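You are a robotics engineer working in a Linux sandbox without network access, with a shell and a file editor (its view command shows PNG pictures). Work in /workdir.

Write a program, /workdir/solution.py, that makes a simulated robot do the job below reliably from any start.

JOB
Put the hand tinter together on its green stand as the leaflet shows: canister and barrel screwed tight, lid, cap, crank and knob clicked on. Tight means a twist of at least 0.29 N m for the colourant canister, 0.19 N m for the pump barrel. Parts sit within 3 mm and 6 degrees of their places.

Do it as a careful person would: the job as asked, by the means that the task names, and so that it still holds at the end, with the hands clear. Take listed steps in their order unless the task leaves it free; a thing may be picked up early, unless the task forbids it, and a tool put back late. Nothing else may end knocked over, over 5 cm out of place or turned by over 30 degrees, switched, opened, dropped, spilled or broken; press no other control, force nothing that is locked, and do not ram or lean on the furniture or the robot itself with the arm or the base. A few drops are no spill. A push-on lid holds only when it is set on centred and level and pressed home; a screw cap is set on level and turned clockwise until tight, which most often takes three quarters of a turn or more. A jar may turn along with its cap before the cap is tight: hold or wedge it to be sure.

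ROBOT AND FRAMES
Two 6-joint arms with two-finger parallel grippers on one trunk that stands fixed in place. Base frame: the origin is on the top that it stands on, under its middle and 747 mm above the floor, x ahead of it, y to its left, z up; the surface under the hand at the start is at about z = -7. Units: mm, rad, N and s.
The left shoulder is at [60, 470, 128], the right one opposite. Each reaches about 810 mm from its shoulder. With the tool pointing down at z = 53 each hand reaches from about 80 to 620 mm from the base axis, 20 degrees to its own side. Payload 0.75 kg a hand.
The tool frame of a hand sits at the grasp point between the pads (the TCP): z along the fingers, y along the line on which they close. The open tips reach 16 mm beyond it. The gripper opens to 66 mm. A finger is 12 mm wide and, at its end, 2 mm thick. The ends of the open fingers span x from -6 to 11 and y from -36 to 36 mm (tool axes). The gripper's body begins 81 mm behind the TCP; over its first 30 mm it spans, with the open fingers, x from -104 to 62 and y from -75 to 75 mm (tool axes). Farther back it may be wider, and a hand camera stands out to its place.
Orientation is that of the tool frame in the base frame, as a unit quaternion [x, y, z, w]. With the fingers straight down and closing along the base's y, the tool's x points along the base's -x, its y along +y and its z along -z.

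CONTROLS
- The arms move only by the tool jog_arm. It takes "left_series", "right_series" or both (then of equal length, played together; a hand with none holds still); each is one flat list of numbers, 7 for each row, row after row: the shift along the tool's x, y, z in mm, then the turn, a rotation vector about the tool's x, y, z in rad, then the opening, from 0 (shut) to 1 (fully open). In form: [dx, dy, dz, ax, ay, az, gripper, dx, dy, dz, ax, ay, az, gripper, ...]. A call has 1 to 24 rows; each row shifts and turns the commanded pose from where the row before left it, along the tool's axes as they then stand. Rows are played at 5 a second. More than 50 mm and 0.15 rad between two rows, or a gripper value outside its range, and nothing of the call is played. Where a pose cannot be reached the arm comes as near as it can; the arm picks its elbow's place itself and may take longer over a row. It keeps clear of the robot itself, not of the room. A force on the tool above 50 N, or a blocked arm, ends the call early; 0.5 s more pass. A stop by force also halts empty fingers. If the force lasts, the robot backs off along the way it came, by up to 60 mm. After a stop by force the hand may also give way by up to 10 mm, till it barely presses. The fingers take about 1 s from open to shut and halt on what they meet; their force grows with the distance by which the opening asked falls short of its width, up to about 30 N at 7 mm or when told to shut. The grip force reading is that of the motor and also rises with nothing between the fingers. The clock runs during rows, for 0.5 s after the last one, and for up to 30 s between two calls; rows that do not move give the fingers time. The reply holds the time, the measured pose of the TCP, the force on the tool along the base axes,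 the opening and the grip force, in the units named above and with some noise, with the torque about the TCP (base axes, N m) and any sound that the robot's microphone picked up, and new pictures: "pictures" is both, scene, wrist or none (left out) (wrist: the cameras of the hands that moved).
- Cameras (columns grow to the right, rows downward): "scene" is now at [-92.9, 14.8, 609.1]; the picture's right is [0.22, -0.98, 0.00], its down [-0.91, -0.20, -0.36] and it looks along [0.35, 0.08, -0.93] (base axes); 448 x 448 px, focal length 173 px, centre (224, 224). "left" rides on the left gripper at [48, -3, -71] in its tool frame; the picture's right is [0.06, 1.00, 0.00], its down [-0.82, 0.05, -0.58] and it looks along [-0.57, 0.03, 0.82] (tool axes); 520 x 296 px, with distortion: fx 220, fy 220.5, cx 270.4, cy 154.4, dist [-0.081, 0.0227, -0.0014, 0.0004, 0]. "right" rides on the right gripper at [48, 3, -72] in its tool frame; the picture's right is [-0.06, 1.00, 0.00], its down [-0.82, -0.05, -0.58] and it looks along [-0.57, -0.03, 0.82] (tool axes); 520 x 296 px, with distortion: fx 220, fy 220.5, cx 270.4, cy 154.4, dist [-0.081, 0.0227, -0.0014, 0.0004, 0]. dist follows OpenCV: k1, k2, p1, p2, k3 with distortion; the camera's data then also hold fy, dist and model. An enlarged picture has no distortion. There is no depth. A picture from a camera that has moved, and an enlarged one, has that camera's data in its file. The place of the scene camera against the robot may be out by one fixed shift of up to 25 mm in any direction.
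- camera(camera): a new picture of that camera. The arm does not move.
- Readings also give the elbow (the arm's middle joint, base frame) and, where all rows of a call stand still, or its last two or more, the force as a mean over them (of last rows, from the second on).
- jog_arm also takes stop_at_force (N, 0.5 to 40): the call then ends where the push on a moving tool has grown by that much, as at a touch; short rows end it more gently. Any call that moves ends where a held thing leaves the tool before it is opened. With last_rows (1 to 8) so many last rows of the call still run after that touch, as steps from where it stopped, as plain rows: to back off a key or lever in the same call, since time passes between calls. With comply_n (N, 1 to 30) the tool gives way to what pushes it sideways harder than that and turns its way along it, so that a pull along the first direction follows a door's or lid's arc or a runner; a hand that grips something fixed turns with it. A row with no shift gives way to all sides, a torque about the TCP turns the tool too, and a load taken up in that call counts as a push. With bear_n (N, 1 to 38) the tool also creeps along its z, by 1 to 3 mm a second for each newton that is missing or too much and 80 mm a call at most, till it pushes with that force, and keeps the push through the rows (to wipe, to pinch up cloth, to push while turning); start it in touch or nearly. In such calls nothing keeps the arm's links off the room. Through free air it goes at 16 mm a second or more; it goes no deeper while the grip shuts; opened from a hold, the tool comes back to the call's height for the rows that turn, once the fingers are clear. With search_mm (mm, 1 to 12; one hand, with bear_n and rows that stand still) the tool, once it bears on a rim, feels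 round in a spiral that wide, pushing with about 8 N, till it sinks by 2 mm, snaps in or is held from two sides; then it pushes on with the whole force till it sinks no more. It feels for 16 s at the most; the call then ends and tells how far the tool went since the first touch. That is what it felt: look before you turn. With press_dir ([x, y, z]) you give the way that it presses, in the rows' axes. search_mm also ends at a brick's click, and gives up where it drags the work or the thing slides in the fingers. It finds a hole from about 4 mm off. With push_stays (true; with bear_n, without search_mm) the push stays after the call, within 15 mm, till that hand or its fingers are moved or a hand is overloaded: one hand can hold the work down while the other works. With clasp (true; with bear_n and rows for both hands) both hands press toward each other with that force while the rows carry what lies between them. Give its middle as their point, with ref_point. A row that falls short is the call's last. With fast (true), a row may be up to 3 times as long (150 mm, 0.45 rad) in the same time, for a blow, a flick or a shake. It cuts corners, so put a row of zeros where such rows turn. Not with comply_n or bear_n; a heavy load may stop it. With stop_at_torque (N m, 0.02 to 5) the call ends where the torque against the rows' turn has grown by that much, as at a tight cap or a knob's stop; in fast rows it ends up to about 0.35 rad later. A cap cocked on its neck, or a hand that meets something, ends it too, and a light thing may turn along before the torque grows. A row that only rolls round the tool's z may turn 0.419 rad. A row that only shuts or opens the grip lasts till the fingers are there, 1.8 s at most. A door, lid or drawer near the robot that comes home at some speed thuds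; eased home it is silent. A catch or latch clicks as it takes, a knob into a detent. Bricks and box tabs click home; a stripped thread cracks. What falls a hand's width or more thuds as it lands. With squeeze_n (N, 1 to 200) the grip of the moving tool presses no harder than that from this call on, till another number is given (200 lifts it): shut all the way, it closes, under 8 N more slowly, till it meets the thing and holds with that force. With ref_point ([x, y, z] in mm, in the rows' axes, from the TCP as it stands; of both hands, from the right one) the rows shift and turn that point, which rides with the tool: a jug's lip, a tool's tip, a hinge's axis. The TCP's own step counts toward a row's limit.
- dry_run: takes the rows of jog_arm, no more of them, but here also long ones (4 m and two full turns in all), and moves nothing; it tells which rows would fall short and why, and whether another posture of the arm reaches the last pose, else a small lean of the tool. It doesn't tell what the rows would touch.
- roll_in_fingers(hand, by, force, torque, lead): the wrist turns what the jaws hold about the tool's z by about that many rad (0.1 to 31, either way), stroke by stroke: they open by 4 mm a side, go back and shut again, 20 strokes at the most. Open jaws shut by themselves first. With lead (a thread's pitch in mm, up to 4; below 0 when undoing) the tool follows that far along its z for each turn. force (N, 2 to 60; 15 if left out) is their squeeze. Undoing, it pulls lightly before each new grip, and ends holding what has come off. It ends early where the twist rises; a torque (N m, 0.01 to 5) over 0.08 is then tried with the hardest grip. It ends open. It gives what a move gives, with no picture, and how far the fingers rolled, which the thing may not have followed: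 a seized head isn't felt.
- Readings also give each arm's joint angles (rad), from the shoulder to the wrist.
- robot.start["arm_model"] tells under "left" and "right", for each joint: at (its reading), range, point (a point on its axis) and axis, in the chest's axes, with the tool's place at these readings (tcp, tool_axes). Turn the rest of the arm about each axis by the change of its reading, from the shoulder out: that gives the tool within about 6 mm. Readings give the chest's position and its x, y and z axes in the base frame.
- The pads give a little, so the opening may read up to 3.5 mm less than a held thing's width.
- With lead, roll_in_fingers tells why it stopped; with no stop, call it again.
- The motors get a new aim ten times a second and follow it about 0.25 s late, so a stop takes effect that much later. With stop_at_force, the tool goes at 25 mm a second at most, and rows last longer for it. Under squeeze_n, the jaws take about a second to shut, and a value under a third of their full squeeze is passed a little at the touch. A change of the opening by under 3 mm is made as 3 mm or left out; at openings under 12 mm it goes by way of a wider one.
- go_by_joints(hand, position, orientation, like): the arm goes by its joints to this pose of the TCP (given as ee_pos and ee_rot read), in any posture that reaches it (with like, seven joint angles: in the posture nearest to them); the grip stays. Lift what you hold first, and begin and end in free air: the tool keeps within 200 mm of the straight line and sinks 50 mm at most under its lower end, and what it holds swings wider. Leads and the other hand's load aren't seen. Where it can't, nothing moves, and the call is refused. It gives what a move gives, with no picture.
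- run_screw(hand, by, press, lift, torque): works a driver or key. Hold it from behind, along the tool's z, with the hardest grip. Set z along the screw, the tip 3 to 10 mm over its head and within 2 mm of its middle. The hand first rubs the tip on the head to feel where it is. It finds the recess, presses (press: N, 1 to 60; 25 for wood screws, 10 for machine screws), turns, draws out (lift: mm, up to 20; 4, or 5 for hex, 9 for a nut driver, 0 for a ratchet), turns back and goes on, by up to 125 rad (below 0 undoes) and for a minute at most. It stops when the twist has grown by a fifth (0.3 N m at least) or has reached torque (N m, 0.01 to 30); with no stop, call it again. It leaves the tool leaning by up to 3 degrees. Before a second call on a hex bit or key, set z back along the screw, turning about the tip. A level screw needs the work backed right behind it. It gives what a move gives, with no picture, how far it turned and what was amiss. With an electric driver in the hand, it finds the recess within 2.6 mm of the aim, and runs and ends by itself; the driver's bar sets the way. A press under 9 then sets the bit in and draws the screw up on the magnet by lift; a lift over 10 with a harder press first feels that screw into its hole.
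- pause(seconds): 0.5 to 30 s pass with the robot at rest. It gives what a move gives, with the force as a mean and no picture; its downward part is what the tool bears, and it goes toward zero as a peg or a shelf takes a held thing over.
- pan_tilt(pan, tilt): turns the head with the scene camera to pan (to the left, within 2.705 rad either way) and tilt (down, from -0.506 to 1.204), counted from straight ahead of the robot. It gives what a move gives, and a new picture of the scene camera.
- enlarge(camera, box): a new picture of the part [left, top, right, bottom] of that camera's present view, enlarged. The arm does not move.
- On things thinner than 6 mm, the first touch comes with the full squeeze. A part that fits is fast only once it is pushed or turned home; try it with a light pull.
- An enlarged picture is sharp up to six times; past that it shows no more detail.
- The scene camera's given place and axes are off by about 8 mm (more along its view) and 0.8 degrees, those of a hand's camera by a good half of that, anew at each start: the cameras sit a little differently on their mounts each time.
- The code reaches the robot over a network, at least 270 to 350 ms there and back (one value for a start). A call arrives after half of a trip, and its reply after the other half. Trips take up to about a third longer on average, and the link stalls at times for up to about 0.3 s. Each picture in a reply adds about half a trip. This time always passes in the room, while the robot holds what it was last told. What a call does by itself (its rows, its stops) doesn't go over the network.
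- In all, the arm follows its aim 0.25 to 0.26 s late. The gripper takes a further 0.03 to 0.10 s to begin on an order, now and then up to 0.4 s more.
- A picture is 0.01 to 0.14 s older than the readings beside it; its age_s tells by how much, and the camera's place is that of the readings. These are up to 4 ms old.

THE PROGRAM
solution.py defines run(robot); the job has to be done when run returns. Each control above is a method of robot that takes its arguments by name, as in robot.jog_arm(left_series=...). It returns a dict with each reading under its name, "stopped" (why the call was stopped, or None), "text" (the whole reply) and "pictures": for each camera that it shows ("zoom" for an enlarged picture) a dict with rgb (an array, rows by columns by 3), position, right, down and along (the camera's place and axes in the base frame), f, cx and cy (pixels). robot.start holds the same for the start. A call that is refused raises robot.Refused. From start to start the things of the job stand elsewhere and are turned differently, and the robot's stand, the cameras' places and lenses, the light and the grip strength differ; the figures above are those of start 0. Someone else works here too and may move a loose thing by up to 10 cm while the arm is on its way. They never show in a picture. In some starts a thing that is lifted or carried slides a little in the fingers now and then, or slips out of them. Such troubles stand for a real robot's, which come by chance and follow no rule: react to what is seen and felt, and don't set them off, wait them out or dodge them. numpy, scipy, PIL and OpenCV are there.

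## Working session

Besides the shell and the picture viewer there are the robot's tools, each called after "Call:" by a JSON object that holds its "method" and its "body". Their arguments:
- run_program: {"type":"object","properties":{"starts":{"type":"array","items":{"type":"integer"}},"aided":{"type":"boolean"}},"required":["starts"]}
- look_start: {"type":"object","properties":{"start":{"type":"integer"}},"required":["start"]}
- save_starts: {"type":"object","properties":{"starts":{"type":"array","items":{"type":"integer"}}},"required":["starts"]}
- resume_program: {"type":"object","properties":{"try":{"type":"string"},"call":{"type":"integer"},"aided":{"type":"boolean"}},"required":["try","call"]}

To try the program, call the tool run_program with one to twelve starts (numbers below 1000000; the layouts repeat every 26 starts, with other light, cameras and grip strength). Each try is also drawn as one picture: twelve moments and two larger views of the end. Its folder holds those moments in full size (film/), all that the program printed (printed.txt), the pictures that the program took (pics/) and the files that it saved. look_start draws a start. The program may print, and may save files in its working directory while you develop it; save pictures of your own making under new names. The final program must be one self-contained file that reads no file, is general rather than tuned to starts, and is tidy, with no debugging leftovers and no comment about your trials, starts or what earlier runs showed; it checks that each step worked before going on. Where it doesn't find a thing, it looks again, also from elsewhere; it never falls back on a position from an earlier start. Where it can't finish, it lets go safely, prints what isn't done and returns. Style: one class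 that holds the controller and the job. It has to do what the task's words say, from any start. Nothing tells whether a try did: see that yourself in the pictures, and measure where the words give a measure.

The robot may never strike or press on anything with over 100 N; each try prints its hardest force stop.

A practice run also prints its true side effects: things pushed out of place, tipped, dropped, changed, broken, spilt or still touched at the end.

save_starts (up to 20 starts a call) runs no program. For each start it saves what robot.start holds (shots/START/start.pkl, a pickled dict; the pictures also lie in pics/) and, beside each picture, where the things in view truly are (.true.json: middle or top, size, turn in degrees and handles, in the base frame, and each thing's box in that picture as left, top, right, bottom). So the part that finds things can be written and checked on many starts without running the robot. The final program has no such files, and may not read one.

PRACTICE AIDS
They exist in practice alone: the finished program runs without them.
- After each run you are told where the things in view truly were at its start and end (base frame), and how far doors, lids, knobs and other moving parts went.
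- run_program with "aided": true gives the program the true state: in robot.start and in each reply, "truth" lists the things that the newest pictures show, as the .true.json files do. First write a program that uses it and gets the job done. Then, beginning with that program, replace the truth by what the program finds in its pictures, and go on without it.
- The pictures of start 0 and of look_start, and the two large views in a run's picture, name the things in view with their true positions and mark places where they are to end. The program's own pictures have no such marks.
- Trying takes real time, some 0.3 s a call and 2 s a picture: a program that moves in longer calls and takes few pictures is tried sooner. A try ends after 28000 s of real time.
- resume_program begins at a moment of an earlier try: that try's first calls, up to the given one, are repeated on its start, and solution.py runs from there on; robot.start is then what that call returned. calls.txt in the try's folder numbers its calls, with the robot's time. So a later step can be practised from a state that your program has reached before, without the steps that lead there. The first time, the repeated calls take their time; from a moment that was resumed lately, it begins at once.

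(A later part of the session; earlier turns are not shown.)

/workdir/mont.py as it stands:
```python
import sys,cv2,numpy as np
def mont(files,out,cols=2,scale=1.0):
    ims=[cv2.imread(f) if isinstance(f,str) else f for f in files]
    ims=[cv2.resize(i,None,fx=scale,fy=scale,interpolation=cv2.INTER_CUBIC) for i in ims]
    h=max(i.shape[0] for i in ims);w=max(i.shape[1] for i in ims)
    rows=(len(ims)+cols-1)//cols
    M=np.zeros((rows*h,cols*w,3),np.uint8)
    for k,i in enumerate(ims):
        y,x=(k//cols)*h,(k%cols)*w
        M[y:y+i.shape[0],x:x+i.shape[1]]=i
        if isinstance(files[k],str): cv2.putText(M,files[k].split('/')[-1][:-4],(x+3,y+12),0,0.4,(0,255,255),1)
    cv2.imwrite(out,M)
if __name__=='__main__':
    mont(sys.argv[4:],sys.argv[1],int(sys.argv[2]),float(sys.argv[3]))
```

```bash
cd /workdir; cat parts/g_seeing.py; ls runs/054_start46 | grep -E "v03[2-9]"
```

```text
    # ------------------------------------------------------------ seeing

    def shoot(self, camera, window):
        picture = self.robot.enlarge(camera=camera, box=[int(v) for v in window])['pictures']['zoom']
        return self.shot_of(camera, picture)

    def shot_of(self, camera, picture):
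        shot = Record(camera=camera, picture=picture, given=given_pose(picture))
        if camera != 'scene':
            shot.q, shot.tool = joints_in(self.reading, camera), self.read_tool(camera)
            shot.fingers = fingers(self.reading[camera + '_width'])
        return shot

    def view_of(self, shot):
        camera, tool = true_poses(shot, self.errors)
        view = make_view(shot.picture, camera)
        view.shot, view.hidden_by = shot, [] if tool is None else [body(shot.fingers, tool)]
        return view

    def look_at(self, side, points):
        """A hand camera's view, enlarged as far as it still holds some points."""
        lens = Record(pose=self.tool(side) @ self.mount(side), **vars(HAND_LENS))
        pixels = np.clip(project(lens, points), 0, lens.size)
        half = np.clip((np.ptp(pixels, axis=0) / lens.size).max(), 0.2, 1) * lens.size / 2
        middle = np.clip((pixels.min(0) + pixels.max(0)) / 2, half, lens.size - half)
        return self.view_of(self.shoot(side, np.r_[middle - half, middle + half]))

    def look(self, side, centre, radius):
        across = (self.tool(side) @ self.mount(side))[:3, :2].T
        return self.look_at(side, centre + 1.1 * radius * np.r_[across, -across])

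    def shoot_table(self, wide=False):
        """A sharp picture from the head of the middle of the table, or of all of it."""
        lefts, tops = (range(0, 349, 87), (95, 182, 269)) if wide else ((50, 140, 230), (122, 212))
        tiles = [self.shoot('scene', (x, y, x + 100, y + 100)).picture for x in lefts for y in tops]
        return self.shot_of('scene', stitch(tiles))

    def vantages(self, side, target, distances, margin):
        """Free postures from which a hand's camera sees a point beyond the fingertips."""
        radial = np.arctan2(*(target - SHOULDER[side])[1::-1])
        attitudes = [(0, 0), (0, -20), *product(range(-70, 71, 35), (20, 35, 50))]
        heading, tilt, roll, far = np.array([(*a, r, d) for a in attitudes for r in range(-160, 161, 40)
                                             for d in distances], float).T
        tools = pointing(radial + heading * DEG, tilt * DEG, roll * DEG)
        ahead = self.mount(side)[:3, 3] + far[:, None] * unit(np.array([-0.3, 0, 1]))
        tools[:, :3, 3] = target - np.einsum('nij,nj->ni', tools[:, :3, :3], ahead)
        depth, _ = cast(self.trunk, target, unit((tools @ self.mount(side))[:, :3, 3] - target))
        q = inverse(side, tools[depth > far])
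        return q[self.room(side, q) > margin]

    def calibrate(self, side, free, evidence):
        """Measure an arm's errors by looking at the stand from postures that differ widely."""
        self.call_on(side)
        self.grip(side, WIDEST)
        target = apply(stand_pose(self.errors), middle_of(STAND))
        options = self.vantages(side, target, (250, 290) if side == 'left' else (280, 340, 400, 470), 24)
        options = options[(awkwardness(options) < 3) & (forward(side, options)[:, 2, 3] > 175)]
        visited, shots = [], []
        while len(options) and len(shots) < 8 and len(visited) < 14:
            novelty = np.min([norm((options - q) * (3, 3, 3, 1, 2, 1), axis=1) for q in visited] or [0], 0)
            visited.append(options[np.argmax(novelty - 0.25 * abs(options - self.joints(side)).max(1))])
            try:
                self.travel(side, forward(side, visited[-1]))
            except Mishap:
                continue
            view = self.look(side, target, 110)
            fit = self.stand_in(view)
            if fit.support > 0.55 and fit.shown > 0.4:
                shots.append(view.shot)
                evidence.append((view.shot, STAND, fit.edges))
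                self.adjust(free, evidence)
        if len(shots) < 4:
            raise Mishap(f'the {side} hand does not see the stand')
        for shot in shots[::2]:
            view = self.view_of(shot)
            fit = refine(view, view.hidden_by.pop(), [], [3, 3, 3, 0.01, 0.01, 0.01], 3)
            if fit.support > 0.4:
                evidence.append((shot, shot.fingers, fit.edges))
        self.adjust(free, evidence)

    def adjust(self, free, evidence):
        self.errors = adjusted(self.errors, free, evidence)
        self.mounted['stand'] = body(STAND, stand_pose(self.errors))
        self.table.height = stand_pose(self.errors)[2, 3]

    def stand_in(self, view):
        """Fit the stand in a view whose own pose may be some degrees off."""
        stand = stand_pose(self.errors)
        kind = resting_as(STAND_KIND, frame(stand[:3, :3]) @ turn(Z, np.arange(-8, 9, 4) * DEG))
        pixel = project(view, apply(stand, middle_of(STAND)))
        poses = [stand, *guesses(view, kind, pixel, stand[2, 3], unmasked(view, 'green', [], self.table))]
        return max((refine(view, body(STAND, pose), [], [15, 15, 15, 0.06, 0.06, 0.06], 8) for pose in poses),
                   key=lambda fit: fit.support)

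    def get_ready(self):
        """Find the stand and the furniture, calibrate the left arm, and find the parts."""
        for side in SIDES:
            self.glide(side, PARKED[side], 30)
        wide = [self.shot_of('scene', self.robot.pan_tilt(pan=pan, tilt=tilt)['pictures']['scene'])
                for pan, tilt in ((0.6, 0.85), (-0.7, 0.85), (0.0, 0.85), (0.0, 1.2))]
        for whole in (False, True):
            shot = self.shoot_table(whole)
            stand = stand_seen(self.view_of(shot), self.trunk)
            if stand.rating > 0.72:
                break
        else:
            raise Mishap('the stand is not to be seen')
        evidence, free = [(shot, STAND, stand.edges)], np.r_[SLOTS['scene'], SLOTS['stand']]
        self.adjust(free, evidence)
        for side in SIDES:
            self.map_room(wide)
            free = np.r_[SLOTS[side], free]
            with self.avoiding(body([box('', (-100, 700), (-400, 700), (0, 125))], np.eye(4))):
                self.calibrate(side, free, evidence)
        self.map_room(wide)
        self.survey(self.view_of(shot), self.to_do())

    def map_room(self, shots):
        """Note the leaflets in some wide views, the wall behind them, and the cloth and table in the last view."""
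        self.table.rim, self.furniture = None, []
        views = [self.view_of(shot) for shot in shots]
        found = [fit for view in views for fit in leaflets(view, self.table, self.trunk)]
        while found:
            self.furniture.append(best_of(found))
            found = [fit for fit in found if norm(fit.place - self.furniture[-1].place) > 300]
        wall = max([600] + [apply(fit.pose, corners_of(LEAFLET))[:, 0].max() - 20 for fit in self.furniture])
        self.limits = [body(POLE_GUARD, np.eye(4)), body(WALL, shift(min(wall, 680), 0, 0))]
        self.furniture += heaps(views[-1], self.table.height, self.fixed())
        self.furniture += [body(ARM_PLATE, shift(*SHOULDER[side][:2], self.table.height)) for side in SIDES]
        self.table.rim = table_rim(views[-1], self.table.height, stand_pose(self.errors)[:3, 3])

    def to_do(self):
        return [step.name for step in STEPS if step.name not in self.mounted]

    def racked(self, name):
        level = self.loose[name].level
        return name in RACK_PLACES and level is not None and abs(level - self.table.height - RACK_PLACES[name][2, 3]) < 1

    def note(self, name, fit):
        self.loose[name], self.last_seen[name] = fit, fit.place

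    def survey(self, view, names):
        """Search a whole view for some parts. Where two fit the same spot, the better takes it."""
        for name in names:
            self.loose.pop(name, None)
        if set(names) & set(RACK_PLACES):
            self.find_rack(view)
        others = self.obstacles()
        found = [(name, fit) for name in names if name not in self.loose
                 for fit in sightings(view, KINDS[name], self.table, others, 2.5, most=9) if fit.rating > 0.55]
        for name, fit in sorted(found, key=lambda pair: -pair[1].rating):
            taken = (gap_to(self.obstacles(), fit.place) < 1
                     or clearance(placed(fit.pose[None], skin(fit.solids)), self.fixed())[0] < -8)
            distrust = sum(amount for other, place, amount in self.false_places
                           if other == name and norm(fit.place - place) < 0.7 * size_of(fit.solids))
            if name not in self.loose and not taken and fit.rating > 0.55 + distrust and inset(self.table, fit.place) > -15:
                self.note(name, fit)

    def find_rack(self, view):
        """Find the rack by what stands in it, and note those parts."""
        rods = [name for name in self.to_do() if name in RACK_PLACES]
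        others = [b for b in self.obstacles() if not any(b.solids is s for s in (RACK, *map(SHAPES.get, rods)))]
        for names, kind in RACK_KINDS.items():
            rack = best_of(sightings(view, kind, self.table, others, 1, most=3) if set(names) <= set(rods) else [])
            if rack.rating > 0.65:
                rack.pose[2, 3] = self.table.height
                self.rack = [body(RACK, rack.pose)]
                for name in names:
                    rod = refine(view, body(RACKED[name].solids, rack.pose @ RACK_PLACES[name]), others + self.rack,
                                 [0.7, 0.7, 0.5, 0.005, 0.005, 0.001 if KINDS[name].is_round else 0.05], 2.5)
                    rod.solids, rod.level = SHAPES[name], self.table.height + RACK_PLACES[name][2, 3]
                    rod.place, rod.rating = apply(rod.pose, middle_of(rod.solids)), rack.rating
                    if rod.support > 0.3:
                        self.note(name, rod)
                return

    def sight_again(self, view, name):
        """The best fit of a part near where it was seen before."""
        old, others = self.loose[name], self.obstacles(name)
        kind, doubt = (RACKED[name], 0.3) if self.racked(name) else (KINDS[name], 1.5)
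        pose, lean = old.pose, 0.1
        if old.level is not None:
            pose, lean = shift(0, 0, old.level - self.table.height - self.sunk(name, pose)) @ pose, 0.01
        starts = [shift(*4.5 * way) @ pose for way in (0 * X, X, Y, -X, -Y)]
        if old.level is None and not kind.is_round:
            starts.extend(pose @ turn(Z, np.arange(15, 360, 15) * DEG))
        fits = [refine(view, body(kind.solids, start), others, [4, 4, doubt, lean, lean, 0.1], 4) for start in starts]
        fits = [rated(view, kind, fit, others, old.place) for fit in fits]
        if old.level is not None:
            pixel = project(view, apply(pose, middle_of([s for s in kind.solids if s.colour == kind.colour])))
            free = unmasked(view, kind.colour, self.fixed(), self.table)
            fits += [sighting(view, k, pixel, old.level, others, free, doubt, old.place)
                     for k in (kind, resting_as(kind, [shift(*-pose[:2, 3], -old.level) @ pose]))]
        fit = best_of(f for f in fits if f.rating and (not self.racked(name) or norm(f.place - old.place) < 15))
        fit.solids, fit.level = SHAPES[name], old.level
        return fit

    def look_over(self, side, name, again):
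        """Look at a part from nearby, and bring it and what lies round it up to date."""
        view, missing = self.look(side, self.loose[name].place, 25 + size_of(SHAPES[name]) / 2 if again else 110), {}
        for other, old in list(self.loose.items()):
            if other == name or (norm(old.place - self.last_seen[name]) < 130 and not self.racked(other)
                                 and outline(view, old, self.obstacles(other)).shown > 0.7):
                fit = self.sight_again(view, other)
                if fit.rating > 0.55:
                    self.note(other, fit)
                else:
                    missing[other] = old
        if name in missing and self.racked(name):
            del self.loose[name], missing[name]
        self.survey(view, list(missing))
        if name in missing and name not in self.loose:
            self.false_places.append((name, missing.pop(name).place, 0.05 if again else 0.2))
        self.loose = {**missing, **self.loose}

    def visible(self, camera, points):
        gaps = points - camera.pose[:3, 3]
        depth, _ = cast(self.fixed() + camera.hidden_by, camera.pose[:3, 3], unit(gaps))
        seen = (depth > norm(gaps, axis=1) - 1) & in_picture(camera, project(camera, points), 25)
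        return seen & (cKDTree(points[~seen]).query(points)[0] > 21)

    def peek(self, points, chance):
        """Bring a hand's camera over the likeliest of some points. Returns the hand and which points it sees."""
        near = cKDTree(points).query_ball_point(points, 60)
        best = np.argmax([chance[i].sum() for i in near])
        for side in SIDES:
            options = self.vantages(side, points[best], (220, 300), 24)
            if len(options):
                self.call_on(side)
                self.grip(side, WIDEST)
                tools = forward(side, self.random.permutation(options)[:25])
                cameras = [Record(pose=tool @ self.mount(side), hidden_by=[body(fingers(WIDEST), tool)],
                                  **vars(HAND_LENS)) for tool in tools]
                seen = [self.visible(c, points) & (norm(points - c.pose[:3, 3], axis=1) < 380) for c in cameras]
                pick = np.argmax([chance[s].sum() for s in seen])
                with suppress(Mishap):
                    self.travel(side, tools[pick])
                    return side, seen[pick]
        return None, np.isin(np.arange(len(points)), near[best])

    def search(self, name):
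        """Find a part again: from the head, then with the hands' cameras where the head cannot see."""
        for side in SIDES:
            self.park(side)
        for whole in (False, True):
            known, view = dict(self.loose), self.view_of(self.shoot_table(whole))
            self.survey(view, self.to_do())
            view.maps.clear()
            self.loose = {**self.loose, **known, **{n: fit for n, fit in self.loose.items() if fit.rating > 0.75}}
            if name in self.loose:
                return
        points = np.array([(x, y, self.table.height + 10) for x in range(-150, 650, 20) for y in range(-400, 700, 20)])
        points = points[[inset(self.table, p) > -10 for p in points]]
        points = points[gap_to(self.fixed(), points) > 5]
        origin = self.last_seen.get(name, stand_pose(self.errors)[:3, 3])
        chance = np.where(self.visible(view, points), 0.15, 1) * np.exp(-norm((points - origin)[:, :2], axis=1) / 150)
        for _ in range(14):
            side, seen = self.peek(points, chance)
            if side:
                view = self.view_of(self.shoot(side, (0, 0, *HAND_LENS.size)))
                self.survey(view, [n for n in self.to_do() if n not in self.loose])
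            chance *= np.where(seen, 0.05, self.random.uniform(0.8, 1, len(points)))
            if name in self.loose:
                return
        self.false_places.clear()
        raise Mishap('it is not to be seen')

v0325_inspect.jpg
v0332_survey.jpg
v0338_look.jpg
v0343_look.jpg
v0355_load.jpg
v0384_inspect.jpg
```

```bash
cd /workdir; cat parts/d_search.py
```

```text
LOOK_ALIKE = [(('brass', 'yellow'), ('brass', 'yellow', 'wood', 'steel')), (('red',), ('wood',)),
              (('grey', 'white'), ('grey', 'white', 'black', 'clear', 'steel'))]
LEDGES = [STAND[0], STAND[2], RACK[0], SHAPES['lid'][1]]  # flat tops on which a part may come to lie


def ramp(value, low, high):
    return np.clip((value - low) / (high - low), 0, 1)


def paint(view, bodies, shade):
    """A picture of the bodies, each solid filled with shade(solid), the nearest on top."""
    canvas = np.zeros(view.size[::-1], np.uint8)
    eye = view.pose[:3, 3]
    order = sorted(((norm(apply(b.pose, s.middle) - eye), i, j) for i, b in enumerate(bodies)
                    for j, s in enumerate(b.solids)), reverse=True)
    for _, i, j in order:
        s = bodies[i].solids[j]
        world = apply(bodies[i].pose, s.corners)
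        if ((world - eye) @ view.pose[:3, 2]).max() > 1:
            flat = np.clip(project(view, world), -1e5, 1e5)
            cv2.fillConvexPoly(canvas, cv2.convexHull(np.int32(flat * 16)), shade(s), shift=4)
    return canvas


def colour_features(view):
    rgb = cv2.GaussianBlur(np.add(view.rgb, 4, dtype=np.float32), (0, 0), 0.8)
    warmth = np.float16(np.log((rgb[..., 0] + rgb[..., 1]) / 2 / rgb[..., 2]))
    tint = np.float16(np.log(rgb[..., 0] / rgb[..., 1]))
    hue, saturation, value = map(np.float16, np.moveaxis(cv2.cvtColor(rgb, cv2.COLOR_RGB2HSV, dst=rgb), 2, 0))
    wood = (saturation > 0.15) & (value > 50) & (abs(hue - 35) < 35)
    if wood.mean() < 0.05:
        wood = value > 0
    table = Record(**{k: float(np.median(a[wood])) for k, a in (('warmth', warmth), ('tint', tint), ('value', value))})
    return Record(hue=hue, saturation=saturation, bright=value / table.value, warmth=warmth, tint=tint, table=table)


def likeness(view, colour):
    """For each pixel, from 0 to 1: how much it looks like a colour rather than the table."""
    if 'features' not in view.maps:
        view.maps['features'] = colour_features(view)
    if colour not in view.maps:
        c = view.maps['features']

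        def hue(middle, half):
            return ramp(abs((c.hue - middle + 180) % 360 - 180), half + 12, half)
        warm = c.warmth / max(c.table.warmth, 0.2)
        view.maps[colour] = {
            'green': lambda: hue(145, 42) * ramp(c.saturation, 0.08, 0.2),
            'teal': lambda: hue(188, 23) * ramp(c.saturation, 0.25, 0.4),
            'blue': lambda: hue(220, 22) * ramp(c.saturation, 0.25, 0.45),
            'red': lambda: hue(4, 23) * ramp(c.tint - c.table.tint, 0.25, 0.5),
            'yellow': lambda: hue(45, 18) * ramp(c.warmth - c.table.warmth, 0.2, 0.5),
            'brass': lambda: hue(41, 18) * ramp(c.warmth - c.table.warmth, 0.2, 0.5),
            'black': lambda: ramp(c.bright, 0.55, 0.35) * ramp(c.saturation, 0.55, 0.35) * (1 - likeness(view, 'green')),
            'grey': lambda: ramp(warm, 0.5, 0.25) * ramp(c.saturation, 0.35, 0.25) * ramp(c.bright, 0.35, 0.5),
            'white': lambda: ramp(warm, 0.7, 0.4) * ramp(c.saturation, 0.35, 0.25) * ramp(c.bright, 0.6, 0.85),
        }[colour]()
    return view.maps[colour]


def part_of(view, low, high, scale):
    """The view of a rectangle of a picture, scaled. Its cut takes what an image has within its window."""
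    size = np.maximum(np.int32((high - low) * scale), 2)
    first = np.int32(np.clip(low - 3 / scale, 0, view.size - 1))
    last = np.int32(np.clip(high + 3 / scale, first + 1, view.size))
    warp = np.c_[np.eye(2) * scale, (first - low) * scale]

    def cut(image):
        image = cv2.GaussianBlur(image, (0, 0), 0.4 / scale) if scale < 0.8 else image
        return cv2.warpAffine(image, warp, tuple(size.tolist()), borderMode=cv2.BORDER_CONSTANT)
    return Record(pose=view.pose, f=view.f * scale, centre=(view.centre - low) * scale, size=size, cut=cut,
                  window=np.s_[first[1]:last[1], first[0]:last[0]])


def edge_field(image, floor):
    """Edges as two channels that agree where edges run the same way."""
    image = cv2.GaussianBlur(np.float32(image), (0, 0), 1.0)
    gx, gy = (np.atleast_3d(cv2.Sobel(image, cv2.CV_32F, *k)) / 8 for k in ((1, 0), (0, 1)))
    power = (gx * gx + gy * gy).sum(2)
    return np.dstack([(gx * gx - gy * gy).sum(2), 2 * (gx * gy).sum(2)]) / (power + floor ** 2)[..., None]


def on_level(view, pixels, height):
    """Where the rays through some pixels meet a level plane."""
    eye, rays = view.pose[:3, 3], rays_of(view, np.atleast_2d(pixels))
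    return eye + rays * ((height - eye[2]) / np.minimum(rays[:, 2], -1e-3))[:, None]


def spots(view, colour, size, level, free):
    """The pixels at the middle of patches of a colour, about size mm across, clearest first."""
    scale = pixels_per_mm(view, on_level(view, view.size / 2, level)[0])
    small = part_of(view, np.zeros(2), view.size, min(1.0, 8 / (size * scale)))
    width = size * scale * small.f / view.f
    patch = small.cut(likeness(view, colour) * free)
    merit = cv2.GaussianBlur(patch, (0, 0), 0.35 * width, borderType=cv2.BORDER_CONSTANT)
    merit -= 0.7 * cv2.GaussianBlur(patch, (0, 0), 1.2 * width, borderType=cv2.BORDER_CONSTANT)
    peaks = (merit == cv2.dilate(merit, np.ones((int(width) | 1,) * 2))) & (merit > 0.1)
    return np.argwhere(peaks)[np.argsort(-merit[peaks]), ::-1] * view.f / small.f


def guesses(view, kind, pixel, level, free, rounds=3):
    """The likeliest distinct poses of a thing that rests near a pixel."""
    span = 2 * norm(corners_of(kind.solids) - middle_of(kind.solids), axis=1).max()
    scale = pixels_per_mm(view, on_level(view, pixel, level + kind.patch / 2)[0])
    small = part_of(view, pixel - 1.25 * span * scale, pixel + 1.25 * span * scale,
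                    min(1.5, max(50 / span, 14 / kind.patch) / scale))
    unhidden, like, tone = (image[small.window] for image in (free, likeness(view, kind.colour), view.tone))
    field = np.dstack([small.cut((2 * like - 1) * unhidden),
                       edge_field(small.cut(tone), 2.0) * cv2.erode(small.cut(unhidden), np.ones((5, 5)))[..., None]])
    key = middle_of([s for s in kind.solids if s.colour == kind.colour])
    found = []
    for rest in kind.rests:
        pose = shift(0, 0, level) @ rest
        height = apply(pose, key)[2]
        pose = shift(*on_level(view, pixel, height)[0] - apply(pose, key)) @ pose
        labels = paint(small, [body(kind.solids, pose)], lambda s: 200 if s.colour == kind.colour else 100)
        x, y, w, h = cv2.boundingRect(cv2.dilate(labels, np.ones((7, 7))))
        labels = labels[y:y + h, x:x + w]
        if labels.max(initial=0) < 200 or labels.min() == 200:
            continue
        edges = edge_field(labels, 15.0)
        template = np.dstack([(labels == 200) / (labels == 200).sum(), 1.5 * edges / (norm(edges, axis=2).sum() + 1e-6)])
        _, merit, _, corner = cv2.minMaxLoc(cv2.matchTemplate(field, np.float32(template), cv2.TM_CCORR))
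        place = on_level(view, pixel + (np.array(corner) - (x, y)) * view.f / small.f, height)[0]
        found.append((merit, shift(*place - apply(pose, key)) @ pose))
    distinct = []
    for _, pose in sorted(found, key=lambda g: -g[0]):
        if len(distinct) < 3 and all(angle_between(pose, other) > 25 * DEG for other in distinct):
            distinct.append(pose)
    better = project(view, apply(distinct[0], key)) if distinct else pixel
    if rounds > 1 and norm(better - pixel) > 0.025 * view.f and in_picture(view, better):
        return guesses(view, kind, better, level, free, rounds - 1)
    return distinct


def unmasked(view, colour, others, table):
    """For each pixel: 0 beyond the table and where a known thing might be mistaken for the colour, else 1."""
    alike = next((group for group in LOOK_ALIKE if colour in group[0]), ((), ()))[1]
    masks = [body([s for s in b.solids if s.colour in (colour, *alike, 'teal') or b.solids is LEAFLET], b.pose)
             for b in others]
    mask = paint(view, masks + view.hidden_by, lambda s: 1)
    if table.rim is not None:
        grid = np.stack(np.meshgrid(*np.linspace(0, view.size, 60).T), -1).reshape(-1, 2)
        beyond = [inset(table, point) < -30 for point in on_level(view, grid, min(table.height + 20, view.pose[2, 3] - 5))]
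        mask |= cv2.resize(np.uint8(beyond).reshape(60, 60), view.size.tolist())
    return np.float32(cv2.dilate(mask, np.ones((5, 5))) == 0) * (view.rgb.max(2) > 0)


def contrast(view, thing, colour, others):
    """How much more the thing has its colour than what lies round it."""
    flat = project(view, apply(thing.pose, corners_of([s for s in thing.solids if s.colour == colour])))
    margin = 0.2 * np.ptp(flat, axis=0).mean()
    grid = np.meshgrid(*np.linspace(flat.min(0) - margin, flat.max(0) + margin, 28).T)
    pixels = np.stack(grid, -1).reshape(-1, 2)
    pixels = pixels[in_picture(view, pixels)]
    eye, rays = view.pose[:3, 3], rays_of(view, pixels)
    depth, own = cast([opaque(thing)], eye, rays)
    other, _ = cast([*map(opaque, others), *view.hidden_by], eye, rays)
    like = np.float32(likeness(view, colour)[tuple(np.int32(pixels + 0.5).T[::-1])])
    first = cast([thing], eye, rays)[1]
    through, direct, outside = (like[where].sum() / (where.sum() + 5) for where in (
        (own == colour) & (depth < other + 3), (first == colour) & (depth < other + 3), (first == '') & np.isinf(other)))
    return max(through, direct) - outside


def rated(view, kind, fit, others, expected=np.inf):
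    """The fit, with its middle and a rating that is near 1 where the thing truly is.

    The nearer it is to where it is expected, the less its colour counts. Upside down is less likely.
    """
    fit.place = apply(fit.pose, middle_of(fit.solids))
    gap = norm(fit.place - expected)
    coloured = ramp(contrast(view, fit, kind.colour, others), *((-0.3, 0.4) if gap < 25 else (0, 0.65)))
    fit.rating = ((fit.support + fit.all_round) / 2 / kind.usual * max(coloured, 0.72 * (gap < 6))
                  * ramp(fit.shown, 0.1, 0.5) * (0.88 if fit.pose[2, 2] < -0.9 else 1))
    return fit


def best_of(fits):
    return max(fits, key=lambda fit: fit.rating * (1 + fit.shown), default=Record(rating=0.0, shown=0.0))


def sighting(view, kind, pixel, level, others, free, doubt, expected=np.inf):
    """The best fit of a thing that rests near a pixel, on a level known within doubt."""
    fits = []
    for pose in guesses(view, kind, pixel, level, free):
        reach = max(3.5, 0.1 * kind.patch, 3 / pixels_per_mm(view, pose[:3, 3]))
        spin = 0.001 if kind.is_round and abs(pose[2, 2]) > 0.99 else 0.15
        fit = refine(view, body(kind.solids, pose), others, [8 + doubt, 8 + doubt, doubt, 0.01, 0.01, spin], reach)
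        fit.level = level
        fits.append(rated(view, kind, fit, others, expected))
    return best_of(fits)


def levels_at(view, pixel, table, others):
    """The heights on which a thing at a pixel may rest: the table, or a ledge that it would be over."""
    levels = [table]
    for ledge in (body([s], b.pose) for b in others for s in b.solids if any(s is top for top in LEDGES)):
        height = apply(ledge.pose, corners_of(ledge.solids))[:, 2].max()
        if gap_to([ledge], on_level(view, pixel, height + 8)[0] - 8 * Z) < 5:
            levels.append(height)
    return levels


def sightings(view, kind, table, others, doubt, most):
    """The fits of a thing at the clearest patches of its colour on the table."""
    free = unmasked(view, kind.colour, others, table)
    pixels = [pixel for pixel in spots(view, kind.colour, kind.patch, table.height, free)
              if table.rim is None or inset(table, on_level(view, pixel, table.height + 20)[0]) > -25]
    return [sighting(view, kind, pixel, level, others, free, doubt)
            for pixel in pixels[:most] for level in levels_at(view, pixel, table.height, others)]


def stand_seen(view, others):
    """The best fit of the stand in a view whose height over the table is not yet known."""
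    return best_of(fit for height in range(-65, 60, 20)
                   for fit in sightings(view, STAND_KIND, Record(height=height, rim=None), others, 20, most=3))


def inset(table, point):
    """How far a point lies inside the table's rim."""
    return cv2.pointPolygonTest(table.rim, (float(point[0]), float(point[1])), True)


def table_rim(view, height, near):
    """The outline of the table: the patch that has the colour of the ground round a point."""
    c = colour_features(view)
    ring = near * (1, 1, 0) + turned('', (150, height), (200, height + 1)).corners
    at = tuple(np.int32(np.clip(project(view, ring), 0, view.size - 1)).T[::-1])
    warmth, tint, bright = (np.median(a[at]) for a in (c.warmth, c.tint, c.bright))
    mask = (abs(c.warmth - warmth) < 0.06 + 0.2 * warmth) & (abs(c.tint - tint) < 0.1) & (c.bright > 0.5 * bright)
    _, labels = cv2.connectedComponents(cv2.morphologyEx(np.uint8(mask), cv2.MORPH_OPEN, np.ones((5, 5))))
    pixels = np.argwhere(labels == np.bincount(labels[at], labels[at] > 0).argmax())[:, ::-1]
    return cv2.convexHull(np.float32(np.clip(on_level(view, pixels, height)[:, :2], -900, 900)))


def patches(view, colour, least, known=()):
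    """The outlines of the patches of a colour that cover at least so many pixels, known things left out."""
    free = cv2.dilate(paint(view, known, lambda s: 1), np.ones((9, 9))) == 0
    mask = cv2.morphologyEx(np.uint8(likeness(view, colour) * free > 0.5), cv2.MORPH_CLOSE, np.ones((5, 5)))
    rings = cv2.findContours(mask, cv2.RETR_EXTERNAL, cv2.CHAIN_APPROX_SIMPLE)[0]
    return [ring for ring in rings if cv2.contourArea(ring) > least]


def leaflets(view, table, others):
    """The leaflets in a wide view. Their print is painted over, so that only their rims count."""
    rgb = cv2.fillPoly(view.rgb.copy(), patches(view, 'white', 400), (255, 255, 255))
    blank = make_view(dict(rgb=rgb, f=view.f, cx=view.centre[0] + 0.5, cy=view.centre[1] + 0.5), view.pose)
    return [fit for fit in sightings(blank, LEAFLET_KIND, table, others, 8, most=6)
            if fit.rating > 0.4 and abs(fit.place[:2]).max() < 850]


def heaps(view, table, known):
    """Bodies that enclose the heaps of cloth in a wide view."""
    rims = [on_level(view, cv2.convexHull(ring)[:, 0], table) for ring in patches(view, 'teal', 300, known)]
    rims = [rim for rim in rims if np.ptp(rim, axis=0).max() < 600]
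    nearer = [rim + (view.pose[:3, 3] - rim) * 40 / (view.pose[2, 3] - table) for rim in rims]
    return [body([solid('teal', np.vstack([rim, top, (top + top.mean(0)) / 2 + 75 * Z]))], np.eye(4))
            for rim, top in zip(rims, nearer)]
```

```bash
cd /workdir; cd runs/054_start46; python3 ../../mont.py /tmp/m.jpg 2 1 v0338_look.jpg v0343_look.jpg v0355_load.jpg v0384_inspect.jpg; cd ../..; cat tracer.py; cat parts/c_vision.py
```

```text
import sys,pickle,time,os,traceback,glob
sys.path.insert(0,'/workdir')
import sol
from sol import *
from vis import draw,NAMES
np.set_printoptions(precision=1,suppress=True,linewidth=220)
class Log:
    def __init__(s,robot):
        s.r=robot;s.log=[('start',{},s.pack(robot.start))];s.Refused=robot.Refused;s.start=robot.start;s.truth={}
    def pack(s,r): return {**r,'pictures':{k:{**p,'rgb':cv2.imencode('.png',p['rgb'],[cv2.IMWRITE_PNG_COMPRESSION,1])[1]} for k,p in r.get('pictures',{}).items()}}
    def __getattr__(s,n):
        def f(**k):
            try: r=getattr(s.r,n)(**k)
            except s.Refused as e: s.log.append((n,k,{'refused':str(e)}));raise
            s.log.append((n,k,s.pack(r)))
            for t in r.get('truth',[]): s.truth[t['name']]=t
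            heard=[l for l in r['text'].split('\n') if l.startswith('heard') or ('short' in l and (n!='dry_run' or 'body' in l)) or 'first touch' in l]
            if r['stopped'] or heard:
                h='right' if 'right_series' in k else 'left'
                print('      #%d'%(len(s.log)-1),(r['stopped'] or '').split('): ')[-1].split(';')[0][:60],*[x[:150] for x in heard],'F',r.get(h+'_wrist_force'),'Tz',r.get(h+'_wrist_torque',[0])[-1],'w',r.get(h+'_width'),{a:b for a,b in k.items() if a in('bear_n',)} or '')
            return r
        return f
class End(BaseException): pass
class Replay:
    class Refused(Exception): pass
    def __init__(s,run,upto=10**9):
        s.L=pickle.load(open(glob.glob(f'/workdir/runs/{run}/log.pkl')[0],'rb'));s.i=0;s.start=s.un(s.L[0][2]);s.upto=upto
    def un(s,r): return {**r,'pictures':{k:{**p,'rgb':cv2.imdecode(p['rgb'],1)} for k,p in r.get('pictures',{}).items()}}
    def __getattr__(s,n):
        def f(**k):
            s.i+=1
            if s.i>=min(len(s.L),s.upto) or s.L[s.i][0]!=n: raise End((s.i,n))
            if 'refused' in s.L[s.i][2]: raise s.Refused(s.L[s.i][2]['refused'])
            return s.un(s.L[s.i][2])
        return f
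def six(T): e=untwist(T);return '%s %s'%(e[:3],e[3:]/DEG)
def slim(o):
    if isinstance(o,Record) and hasattr(o,'edges'): return Record(**{k:v for k,v in vars(o).items() if k!='edges'})
    if isinstance(o,dict): return {k:slim(v) for k,v in o.items()}
    if isinstance(o,list) and o and hasattr(o[0],'pose'): return [slim(v) for v in o]
    return o
KNOWN={**{id(v):k for k,v in SHAPES.items()},id(STAND):'STAND',id(RACK):'RACK',id(LEAFLET):'LEAFLET',id(POLE):'POLE',id(ARM_FOOT):'ARM_FOOT'}
class Pk(pickle.Pickler):
    def persistent_id(s,o): return KNOWN.get(id(o))
class Un(pickle.Unpickler):
    def persistent_load(s,k): return SHAPES.get(k) or getattr(sol,k)
import io
def dumps(o): b=io.BytesIO();Pk(b).dump(o);return b.getvalue()
def loads(b): return Un(io.BytesIO(b)).load()
class T(Assembler):
    out='.';tight=False
    def __init__(s,r): super().__init__(r);s.states=[]
    def n(s): return len(s.robot.log)-1
    def keep(s,what,*a): s.states.append((s.n(),what,a,dumps({k:slim(v) for k,v in vars(s).items() if k not in('robot','states','reading','troubles')})))
    def say(s,*a): print('%4d t%.0f'%(s.n(),s.reading['time']),*a,flush=True)
    def pic(s,tag,view,things):
        im=draw(view,things,1,others=False);cv2.putText(im,'%d %s'%(s.n(),tag),(3,14),0,.5,(0,0,255));cv2.imwrite('%s/v%04d_%s.jpg'%(s.out,s.n(),tag),im)
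    def calibrate(s,side,*a):
        super().calibrate(side,*a);e=s.errors[SLOTS[side]];s.say('cal',side,len(a[1]),e[:6]/DEG,e[6:9],'stand',s.errors[30:33],round(s.errors[33]/DEG,1))
    def survey(s,view,names):
        if not names: return
        s.keep('survey',list(names));super().survey(view,names);s.say('survey',view.shot.camera,{n:round(float(s.loose[n].rating),2) if n in s.loose else None for n in names})
        s.pic('survey',view,list(s.loose.values())+s.rack)
    def look_over(s,side,name,r):
        s.keep('look_over',side,name,r);old=s.loose[name].place;super().look_over(side,name,r);f=s.loose.get(name)
        s.say('  look',name,*(['r%.2f'%f.rating,'moved',f.place-old,'tilt %.0f'%np.degrees(np.arccos(min(1,f.pose[2,2]))),'sunk %.1f'%s.sunk(name,f.pose)] if f else ['LOST']));s.pic('look',s.v,list(s.loose.values()))
    def look_at(s,*a): T.v=super().look_at(*a);return T.v
    def plan(s,step,fav=None,aside=0.):
        s.keep('plan',step.name);t=time.time();p=super().plan(step,fav,aside)
        if p.score==-np.inf: s.say("  plan NONE",aside or "")
        elif not p.direct or p.score<-15 or time.time()-t>2: s.say("  plan",aside or "",p.side,'direct' if p.direct else 'via %s z%.1f'%(p.goal[:2,3],p.goal[2,2]),'%.1f %.1fs'%(p.score,time.time()-t))
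        return p
    def take(s,p):
        try: super().take(p)
        finally: s.say('  take',p.side,'score %.1f slant %.0f site %.0f'%(p.score,np.degrees(np.arccos(-p.grasp[2,2].clip(-1,1))),apply(p.grasp,[3.5,0,12])[2]),'w',s.reading[p.side+'_width'],p.tool[:3,3])
    def check_load(s,side,view):
        s.keep('check_load',side);l=s.hands[side].load;old=l.pose;f=None
        try: f=super().check_load(side,view)
        finally:
            c=apply(inv(old),[3.5,0,11]);s.say('  load',f and 'r%.2f sh%.2f'%(f.rating,f.shown),apply(l.pose,c)-[3.5,0,11],untwist(l.pose@inv(old))[3:]/DEG);s.pic('load',view,[body(l.solids,s.tool(side)@l.pose)])
    def check_base(s,step,view,others):
        f=super().check_base(step,view,others);s.say('  base s%.2f sh%.2f'%(f.support,f.shown),s.bias)
    def lower(s,side,pose,e,rocks=0):
        n=s.n();r=super().lower(side,pose,e,rocks);p=inv(s.on_stand(0,0))@s.tool(side)@s.hands[side].load.pose;s.say('  lower',s.n()-n,p[:3,3],'ok' if r<e or e<-999 else 'HIGH','F',s.reading[side+'_wrist_force']);return r
    def drive(s,step,c):
        n=s.n();r=super().drive(step,c);s.say('  drive %.1f'%(r-s.on_stand(0,0)[2,3]),' '.join('%d:%.0f/%.0f'%(k['bear_n'],x['left_ee_pos'][2],x['left_wrist_force'][2]) for _,k,x in s.robot.log[n+1:] if 'bear_n' in k));return r
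    def take_aim(s,side,p,t,free):
        n=s.n();m=lambda:(t-apply(s.tool(side),p));a=m();super().take_aim(side,p,t,free);s.say('  settle',s.n()-n,a,m())
    def inspect(s,step,h):
        s.keep('inspect',step.name,h);F=[];b=sol.best_of
        def spy(x): F.append(b(x));return F[-1]
        sol.best_of=spy
        try: r=super().inspect(step,h)
        finally: sol.best_of=b
        f=s.loose.get(step.name,F[0]);t=s.robot.truth.get(NAMES[step.name])
        s.say('  inspect',bool(r),'r%.2f s%.2f sh%.2f'%(f.rating,getattr(f,'support',-1),getattr(f,'shown',-1)),six(inv(s.on_stand(step.x,h[0]))@f.pose),t and 'T %s yaw%.0f tilt%d foot%.0f'%(apply(inv(s.on_stand(step.x,0)),t['centre'])[:2].round(),(t['yaw']-s.errors[33]/DEG+180)%360-180,t['tilt'],t['foot_top_z'][0]-s.table.height) or '');s.pic('inspect',s.v,[f]);return r
    troubles=(Mishap,)
    def fit_part(s,step):
        s.say('STEP',step.name,'%.0fs'%(time.time()-T.t0));s.keep('step',step.name)
        try: return super().fit_part(step)
        except (Mishap,s.robot.Refused): raise
        except Exception: print('BUG',traceback.format_exc()[-700:]);raise
    def map_room(s,shots): super().map_room(shots);s.say('room',[(f.place[:2].round().tolist(),round(float(f.rating),2)) for f in s.furniture if hasattr(f,'place')])
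    def search(s,name): s.say('search',name);s.keep('search',name);return super().search(name)
    def route(s,side,end):
        t=time.time()
        try: return super().route(side,end)
        except Mishap: s.keep('route',side,end);raise
        finally:
            if time.time()-t>1.5: s.say('  slow route %.1f'%(time.time()-t))
    def screw(s,step):
        s.keep('screw',step.name);T.rolls=[]
        try: return super().screw(step)
        finally: s.say('  screw sum %.1f'%sum(r[0] for r in T.rolls),'n%d'%len(T.rolls),' '.join('%.1f/%.2f'%r for r in T.rolls[-4:]))
    def roll(s,a,*b,**k):
        q=s.joints('left')[5];r=super().roll(a,*b,**k)
        if a>0 and s.hands['left'].opening==0: T.rolls.append((s.joints('left')[5]-q,s.reading['left_wrist_torque'][2]))
        return r
def state(run,n,what=None):
    S=pickle.load(open(glob.glob(f'/workdir/runs/{run}/states.pkl')[0],'rb'));x=[x for x in S if x[0]==n and what in(None,x[1])][0];return loads(x[3]),x[2]
def go(robot,resume=None,attempts=6):
    sol.ATTEMPTS=attempts
    L=Log(robot);T.t0=time.time();out=sys.stdout;sys.stdout=open('trace.txt','w')
    if resume:
        rd=robot.start if 'left_ee_pos' in robot.start else L.pause(seconds=.5)
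        def off(rc):
            r=[r for _,_,r in Replay(rc[0]).L[:rc[1]+1] if 'left_ee_pos' in r][-1];return norm(np.subtract(r['left_ee_pos'],rd['left_ee_pos']))+abs(r['time']-rd['time'])/10
        resume=min(resume,key=off);print('RESUME',resume,round(off(resume),1))
        a=T.__new__(T);st,args=state(*resume,'step');vars(a).update(st,robot=L,reading=rd,states=[])
        T.get_ready=lambda s:None;sol.STEPS[:]=[x for x in STEPS if x.name not in a.mounted]
    else: a=T(L)
    try: a.run();a.say('END',a.to_do(),'%.0fs'%(time.time()-T.t0),'cpu %.0f'%time.process_time(),'mem %d'%(__import__('resource').getrusage(0).ru_maxrss/1000))
    except Exception: traceback.print_exc(file=sys.stdout);print('CRASH',file=out)
    finally: sys.stdout.close();sys.stdout=out;print('todo',len(a.to_do()));pickle.dump(L.log,open('log.pkl','wb'));pickle.dump(a.states,open('states.pkl','wb'))
def at(run,n,what):
    """assembler as it stood at call n, replaying the log from there"""
    R=Replay(run);L=Log(R);L.log=R.L[:n+1];R.i=n;a=T.__new__(T);st,args=state(run,n,what);T.t0=time.time();T.out='/tmp/o';os.makedirs(T.out,exist_ok=True)
    vars(a).update(st,robot=L,reading=[r for _,_,r in L.log if 'left_ee_pos' in r][-1],states=[]);return a,args
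def lastview(a,n=None):
    _,k,r=a.robot.r.L[n or a.n()];return a.view_of(a.shot_of(k['camera'],a.robot.r.un(r)['pictures']['zoom']))

# ---------------------------------------------------------------- pictures

def given_pose(picture):
    """The camera's pose as the robot states it."""
    u, _, v = np.linalg.svd(np.array([picture[k] for k in ('right', 'down', 'along')]).T)
    return frame(u @ v, picture['position'])


def make_view(picture, pose):
    rgb, tones = picture['rgb'], 16 * np.sqrt(np.arange(256, dtype=np.float32) + 4)
    return Record(rgb=rgb, tone=cv2.LUT(np.uint8(rgb), tones), pose=pose, maps={},
                  f=picture['f'], centre=np.array([picture['cx'], picture['cy']]) - 0.5,
                  size=np.array(rgb.shape[1::-1]), hidden_by=[])


def stitch(pictures):
    """One picture from overlapping enlargements of the same view."""
    f = max(p['f'] for p in pictures)
    corners = np.array([(np.array([(0, 0), p['rgb'].shape[1::-1]]) - (p['cx'], p['cy'])) * f / p['f'] for p in pictures])
    low = corners[:, 0].min(0)
    size = np.int32(corners[:, 1].max(0) - low).tolist()
    fade = np.outer(*(np.hanning(n) + 1e-3 for n in pictures[0]['rgb'].shape[:2]))
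    warps = [np.c_[np.eye(2) * f / p['f'], corner - low + (f / p['f'] - 1) / 2] for p, corner in zip(pictures, corners[:, 0])]

    def blend(layers):
        return sum(cv2.warpAffine(np.float32(layer * fade), warp, size) for layer, warp in zip(layers, warps))
    total = blend(np.ones(len(warps))) + 1e-12
    rgb = np.dstack([np.uint8(blend(p['rgb'][..., channel] for p in pictures) / total) for channel in range(3)])
    return {**pictures[0], 'rgb': rgb, 'f': f, 'cx': -low[0], 'cy': -low[1]}


def project(view, points):
    p = apply(inv(view.pose), points)
    return p[..., :2] / np.maximum(p[..., 2:], 1.0) * view.f + view.centre


def rays_of(view, pixels):
    return unit(np.c_[(pixels - view.centre) / view.f, np.ones(len(pixels))] @ view.pose[:3, :3].T)


def pixels_per_mm(view, point):
    return view.f / max(apply(inv(view.pose), point)[2], 20.0)


def in_picture(view, pixels, margin=3):
    return np.all((pixels > margin) & (pixels < view.size - 1 - margin), axis=-1)


def outline(view, thing, others, step=4.0):
    """Points of a body's outline that show in a view, with outward normals."""
    eye, bodies = view.pose[:3, 3], [*map(opaque, (thing, *others)), *view.hidden_by]
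    points, normals, total = [np.zeros((0, 3))], [np.zeros((0, 2))], 0
    for s in thing.solids:
        flat = project(view, apply(thing.pose, s.corners))
        ring = cv2.convexHull(flat.astype(np.float32), returnPoints=False)[:, 0]
        side = flat[np.roll(ring, -1)] - flat[ring]
        ends = np.r_[0, np.cumsum(norm(side, axis=1))]
        at = np.arange(step / 2, ends[-1], max(step, ends[-1] / 400))
        i = np.searchsorted(ends, at) - 1
        share = ((at - ends[i]) / (ends[i + 1] - ends[i]))[:, None]
        p = s.corners[ring[i]] * (1 - share) + s.corners[np.roll(ring, -1)[i]] * share
        n = unit(side[i, ::-1] * [1, -1])
        world = apply(thing.pose, p)
        pixels, far = project(view, world), norm(world - eye, axis=1)
        beyond = rays_of(view, pixels + 2 * n)
        depth, colour = cast(bodies[:1], eye, beyond, skip=s)
        own = (colour != s.colour) & (depth > far - 1.5)
        total += own.sum()
        own &= in_picture(view, pixels)
        for way in (beyond, rays_of(view, pixels - 2 * n)):
            depth, colour = cast(bodies[1:], eye, way[own])
            own[own] = (colour != s.colour) & (depth > far[own] - 1.5)
        points.append(p[own])
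        normals.append(n[own])
    points = np.vstack(points)
    return Record(points=points, normals=np.vstack(normals), shown=len(points) / max(total, 1))


def find_edges(view, pixels, normals, reach):
    """Along each normal: the offset to the likeliest edge, and its strength."""
    step = 0.5 if reach < 8 else 1.0
    offsets = np.arange(-reach - 3, reach + 3.01, step)
    profile = 0
    for aside in (-1.5, 0, 1.5):
        p = (pixels + aside * normals[:, ::-1] * [1, -1])[:, None] + normals[:, None] * offsets[:, None]
        profile = profile + cv2.remap(view.tone, p.astype(np.float32), None, cv2.INTER_LINEAR,
                                      borderMode=cv2.BORDER_REPLICATE) / 3
    slope = norm(gaussian_filter1d(profile, 1 / step, axis=1, order=1), axis=2) / step
    inner, at = slope[:, 1:-1], offsets[1:-1]
    peaks = (inner > slope[:, :-2]) & (inner >= slope[:, 2:]) & (abs(at) <= reach)
    merit = peaks * np.sqrt(inner) * np.exp(-0.5 * (at / reach) ** 2)
    best = merit.argmax(1)
    a, b, c = (slope[np.arange(len(best)), best + k] for k in range(3))
    return at[best] + step * (a - c) / (2 * np.minimum(a - 2 * b + c, -1e-6)), b * peaks.any(1)


def nudged(pose, pivot, change):
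    """A pose, shifted and turned about a point by six numbers in world axes."""
    return shift(*pivot) @ twist(change) @ shift(*-pivot) @ pose


def refine(view, thing, others, spread, reach):
    """Fit a body's outline to the edges in a view.

    spread is how far each of the six freedoms may be off, reach how far (mm) the edges may be
    from where the present pose puts them. A seventh freedom takes up how blur swells an outline.
    The fit's support is the share of its outline that lies on edges; in all_round, every direction
    of the outline counts alike, so that the ends of a long thing weigh as much as its sides.
    """
    pivot, change, pose = apply(thing.pose, middle_of(thing.solids)), np.zeros(7), thing.pose
    scale = pixels_per_mm(view, pivot)
    prior = np.diag(1 / np.square([*spread, max(0.12, 0.3 / scale)]))
    for share in (1, 0.7, 0.45, 0.25, 0.12, 0):
        seen = outline(view, body(thing.solids, pose), others)
        if len(seen.points) < 8:
            return Record(solids=thing.solids, pose=thing.pose, support=0.0, all_round=0.0, shown=0.0)
        normals, width = seen.normals, max(2.5, 0.5 * scale, share * reach * scale)
        pixels = project(view, apply(pose, seen.points))
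        offset, strength = find_edges(view, pixels, normals, width)
        seen.targets = pixels + offset[:, None] * normals
        for _ in range(3):
            world = apply(pose, seen.points)
            pixels = project(view, world)
            error = ((seen.targets - pixels) * normals).sum(1) - change[6] * scale
            by_shift = np.stack([((project(view, world + 0.01 * a) - pixels) * normals).sum(1) for a in (X, Y, Z)], 1) / 0.01
            rate = np.c_[by_shift, np.cross(world - pivot - change[:3], by_shift), np.full(len(world), scale)]
            seen.weight = np.minimum(strength / 6, 1) / (1 + (error / (0.3 * width)) ** 2) ** 2
            weight = seen.weight * min(1, (10 + 30 * share) / len(world)) / (0.25 * width) ** 2
            change = change + np.linalg.solve(prior + rate.T @ (rate * weight[:, None]),
                                              rate.T @ (error * weight) - prior @ change)
            pose = nudged(thing.pose, pivot, change[:6])
    agree = np.clip(strength / 3 - 0.4, 0, 1) * np.exp(-(error / (0.45 * width)) ** 2)
    crowd = 2 + np.exp(12 * (normals @ normals.T - 1)).sum(1)
    return Record(solids=thing.solids, pose=pose, support=agree.mean(), all_round=np.average(agree, weights=1 / crowd),
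                  shown=seen.shown, edges=Record(f=view.f, centre=view.centre, **vars(seen)))
```

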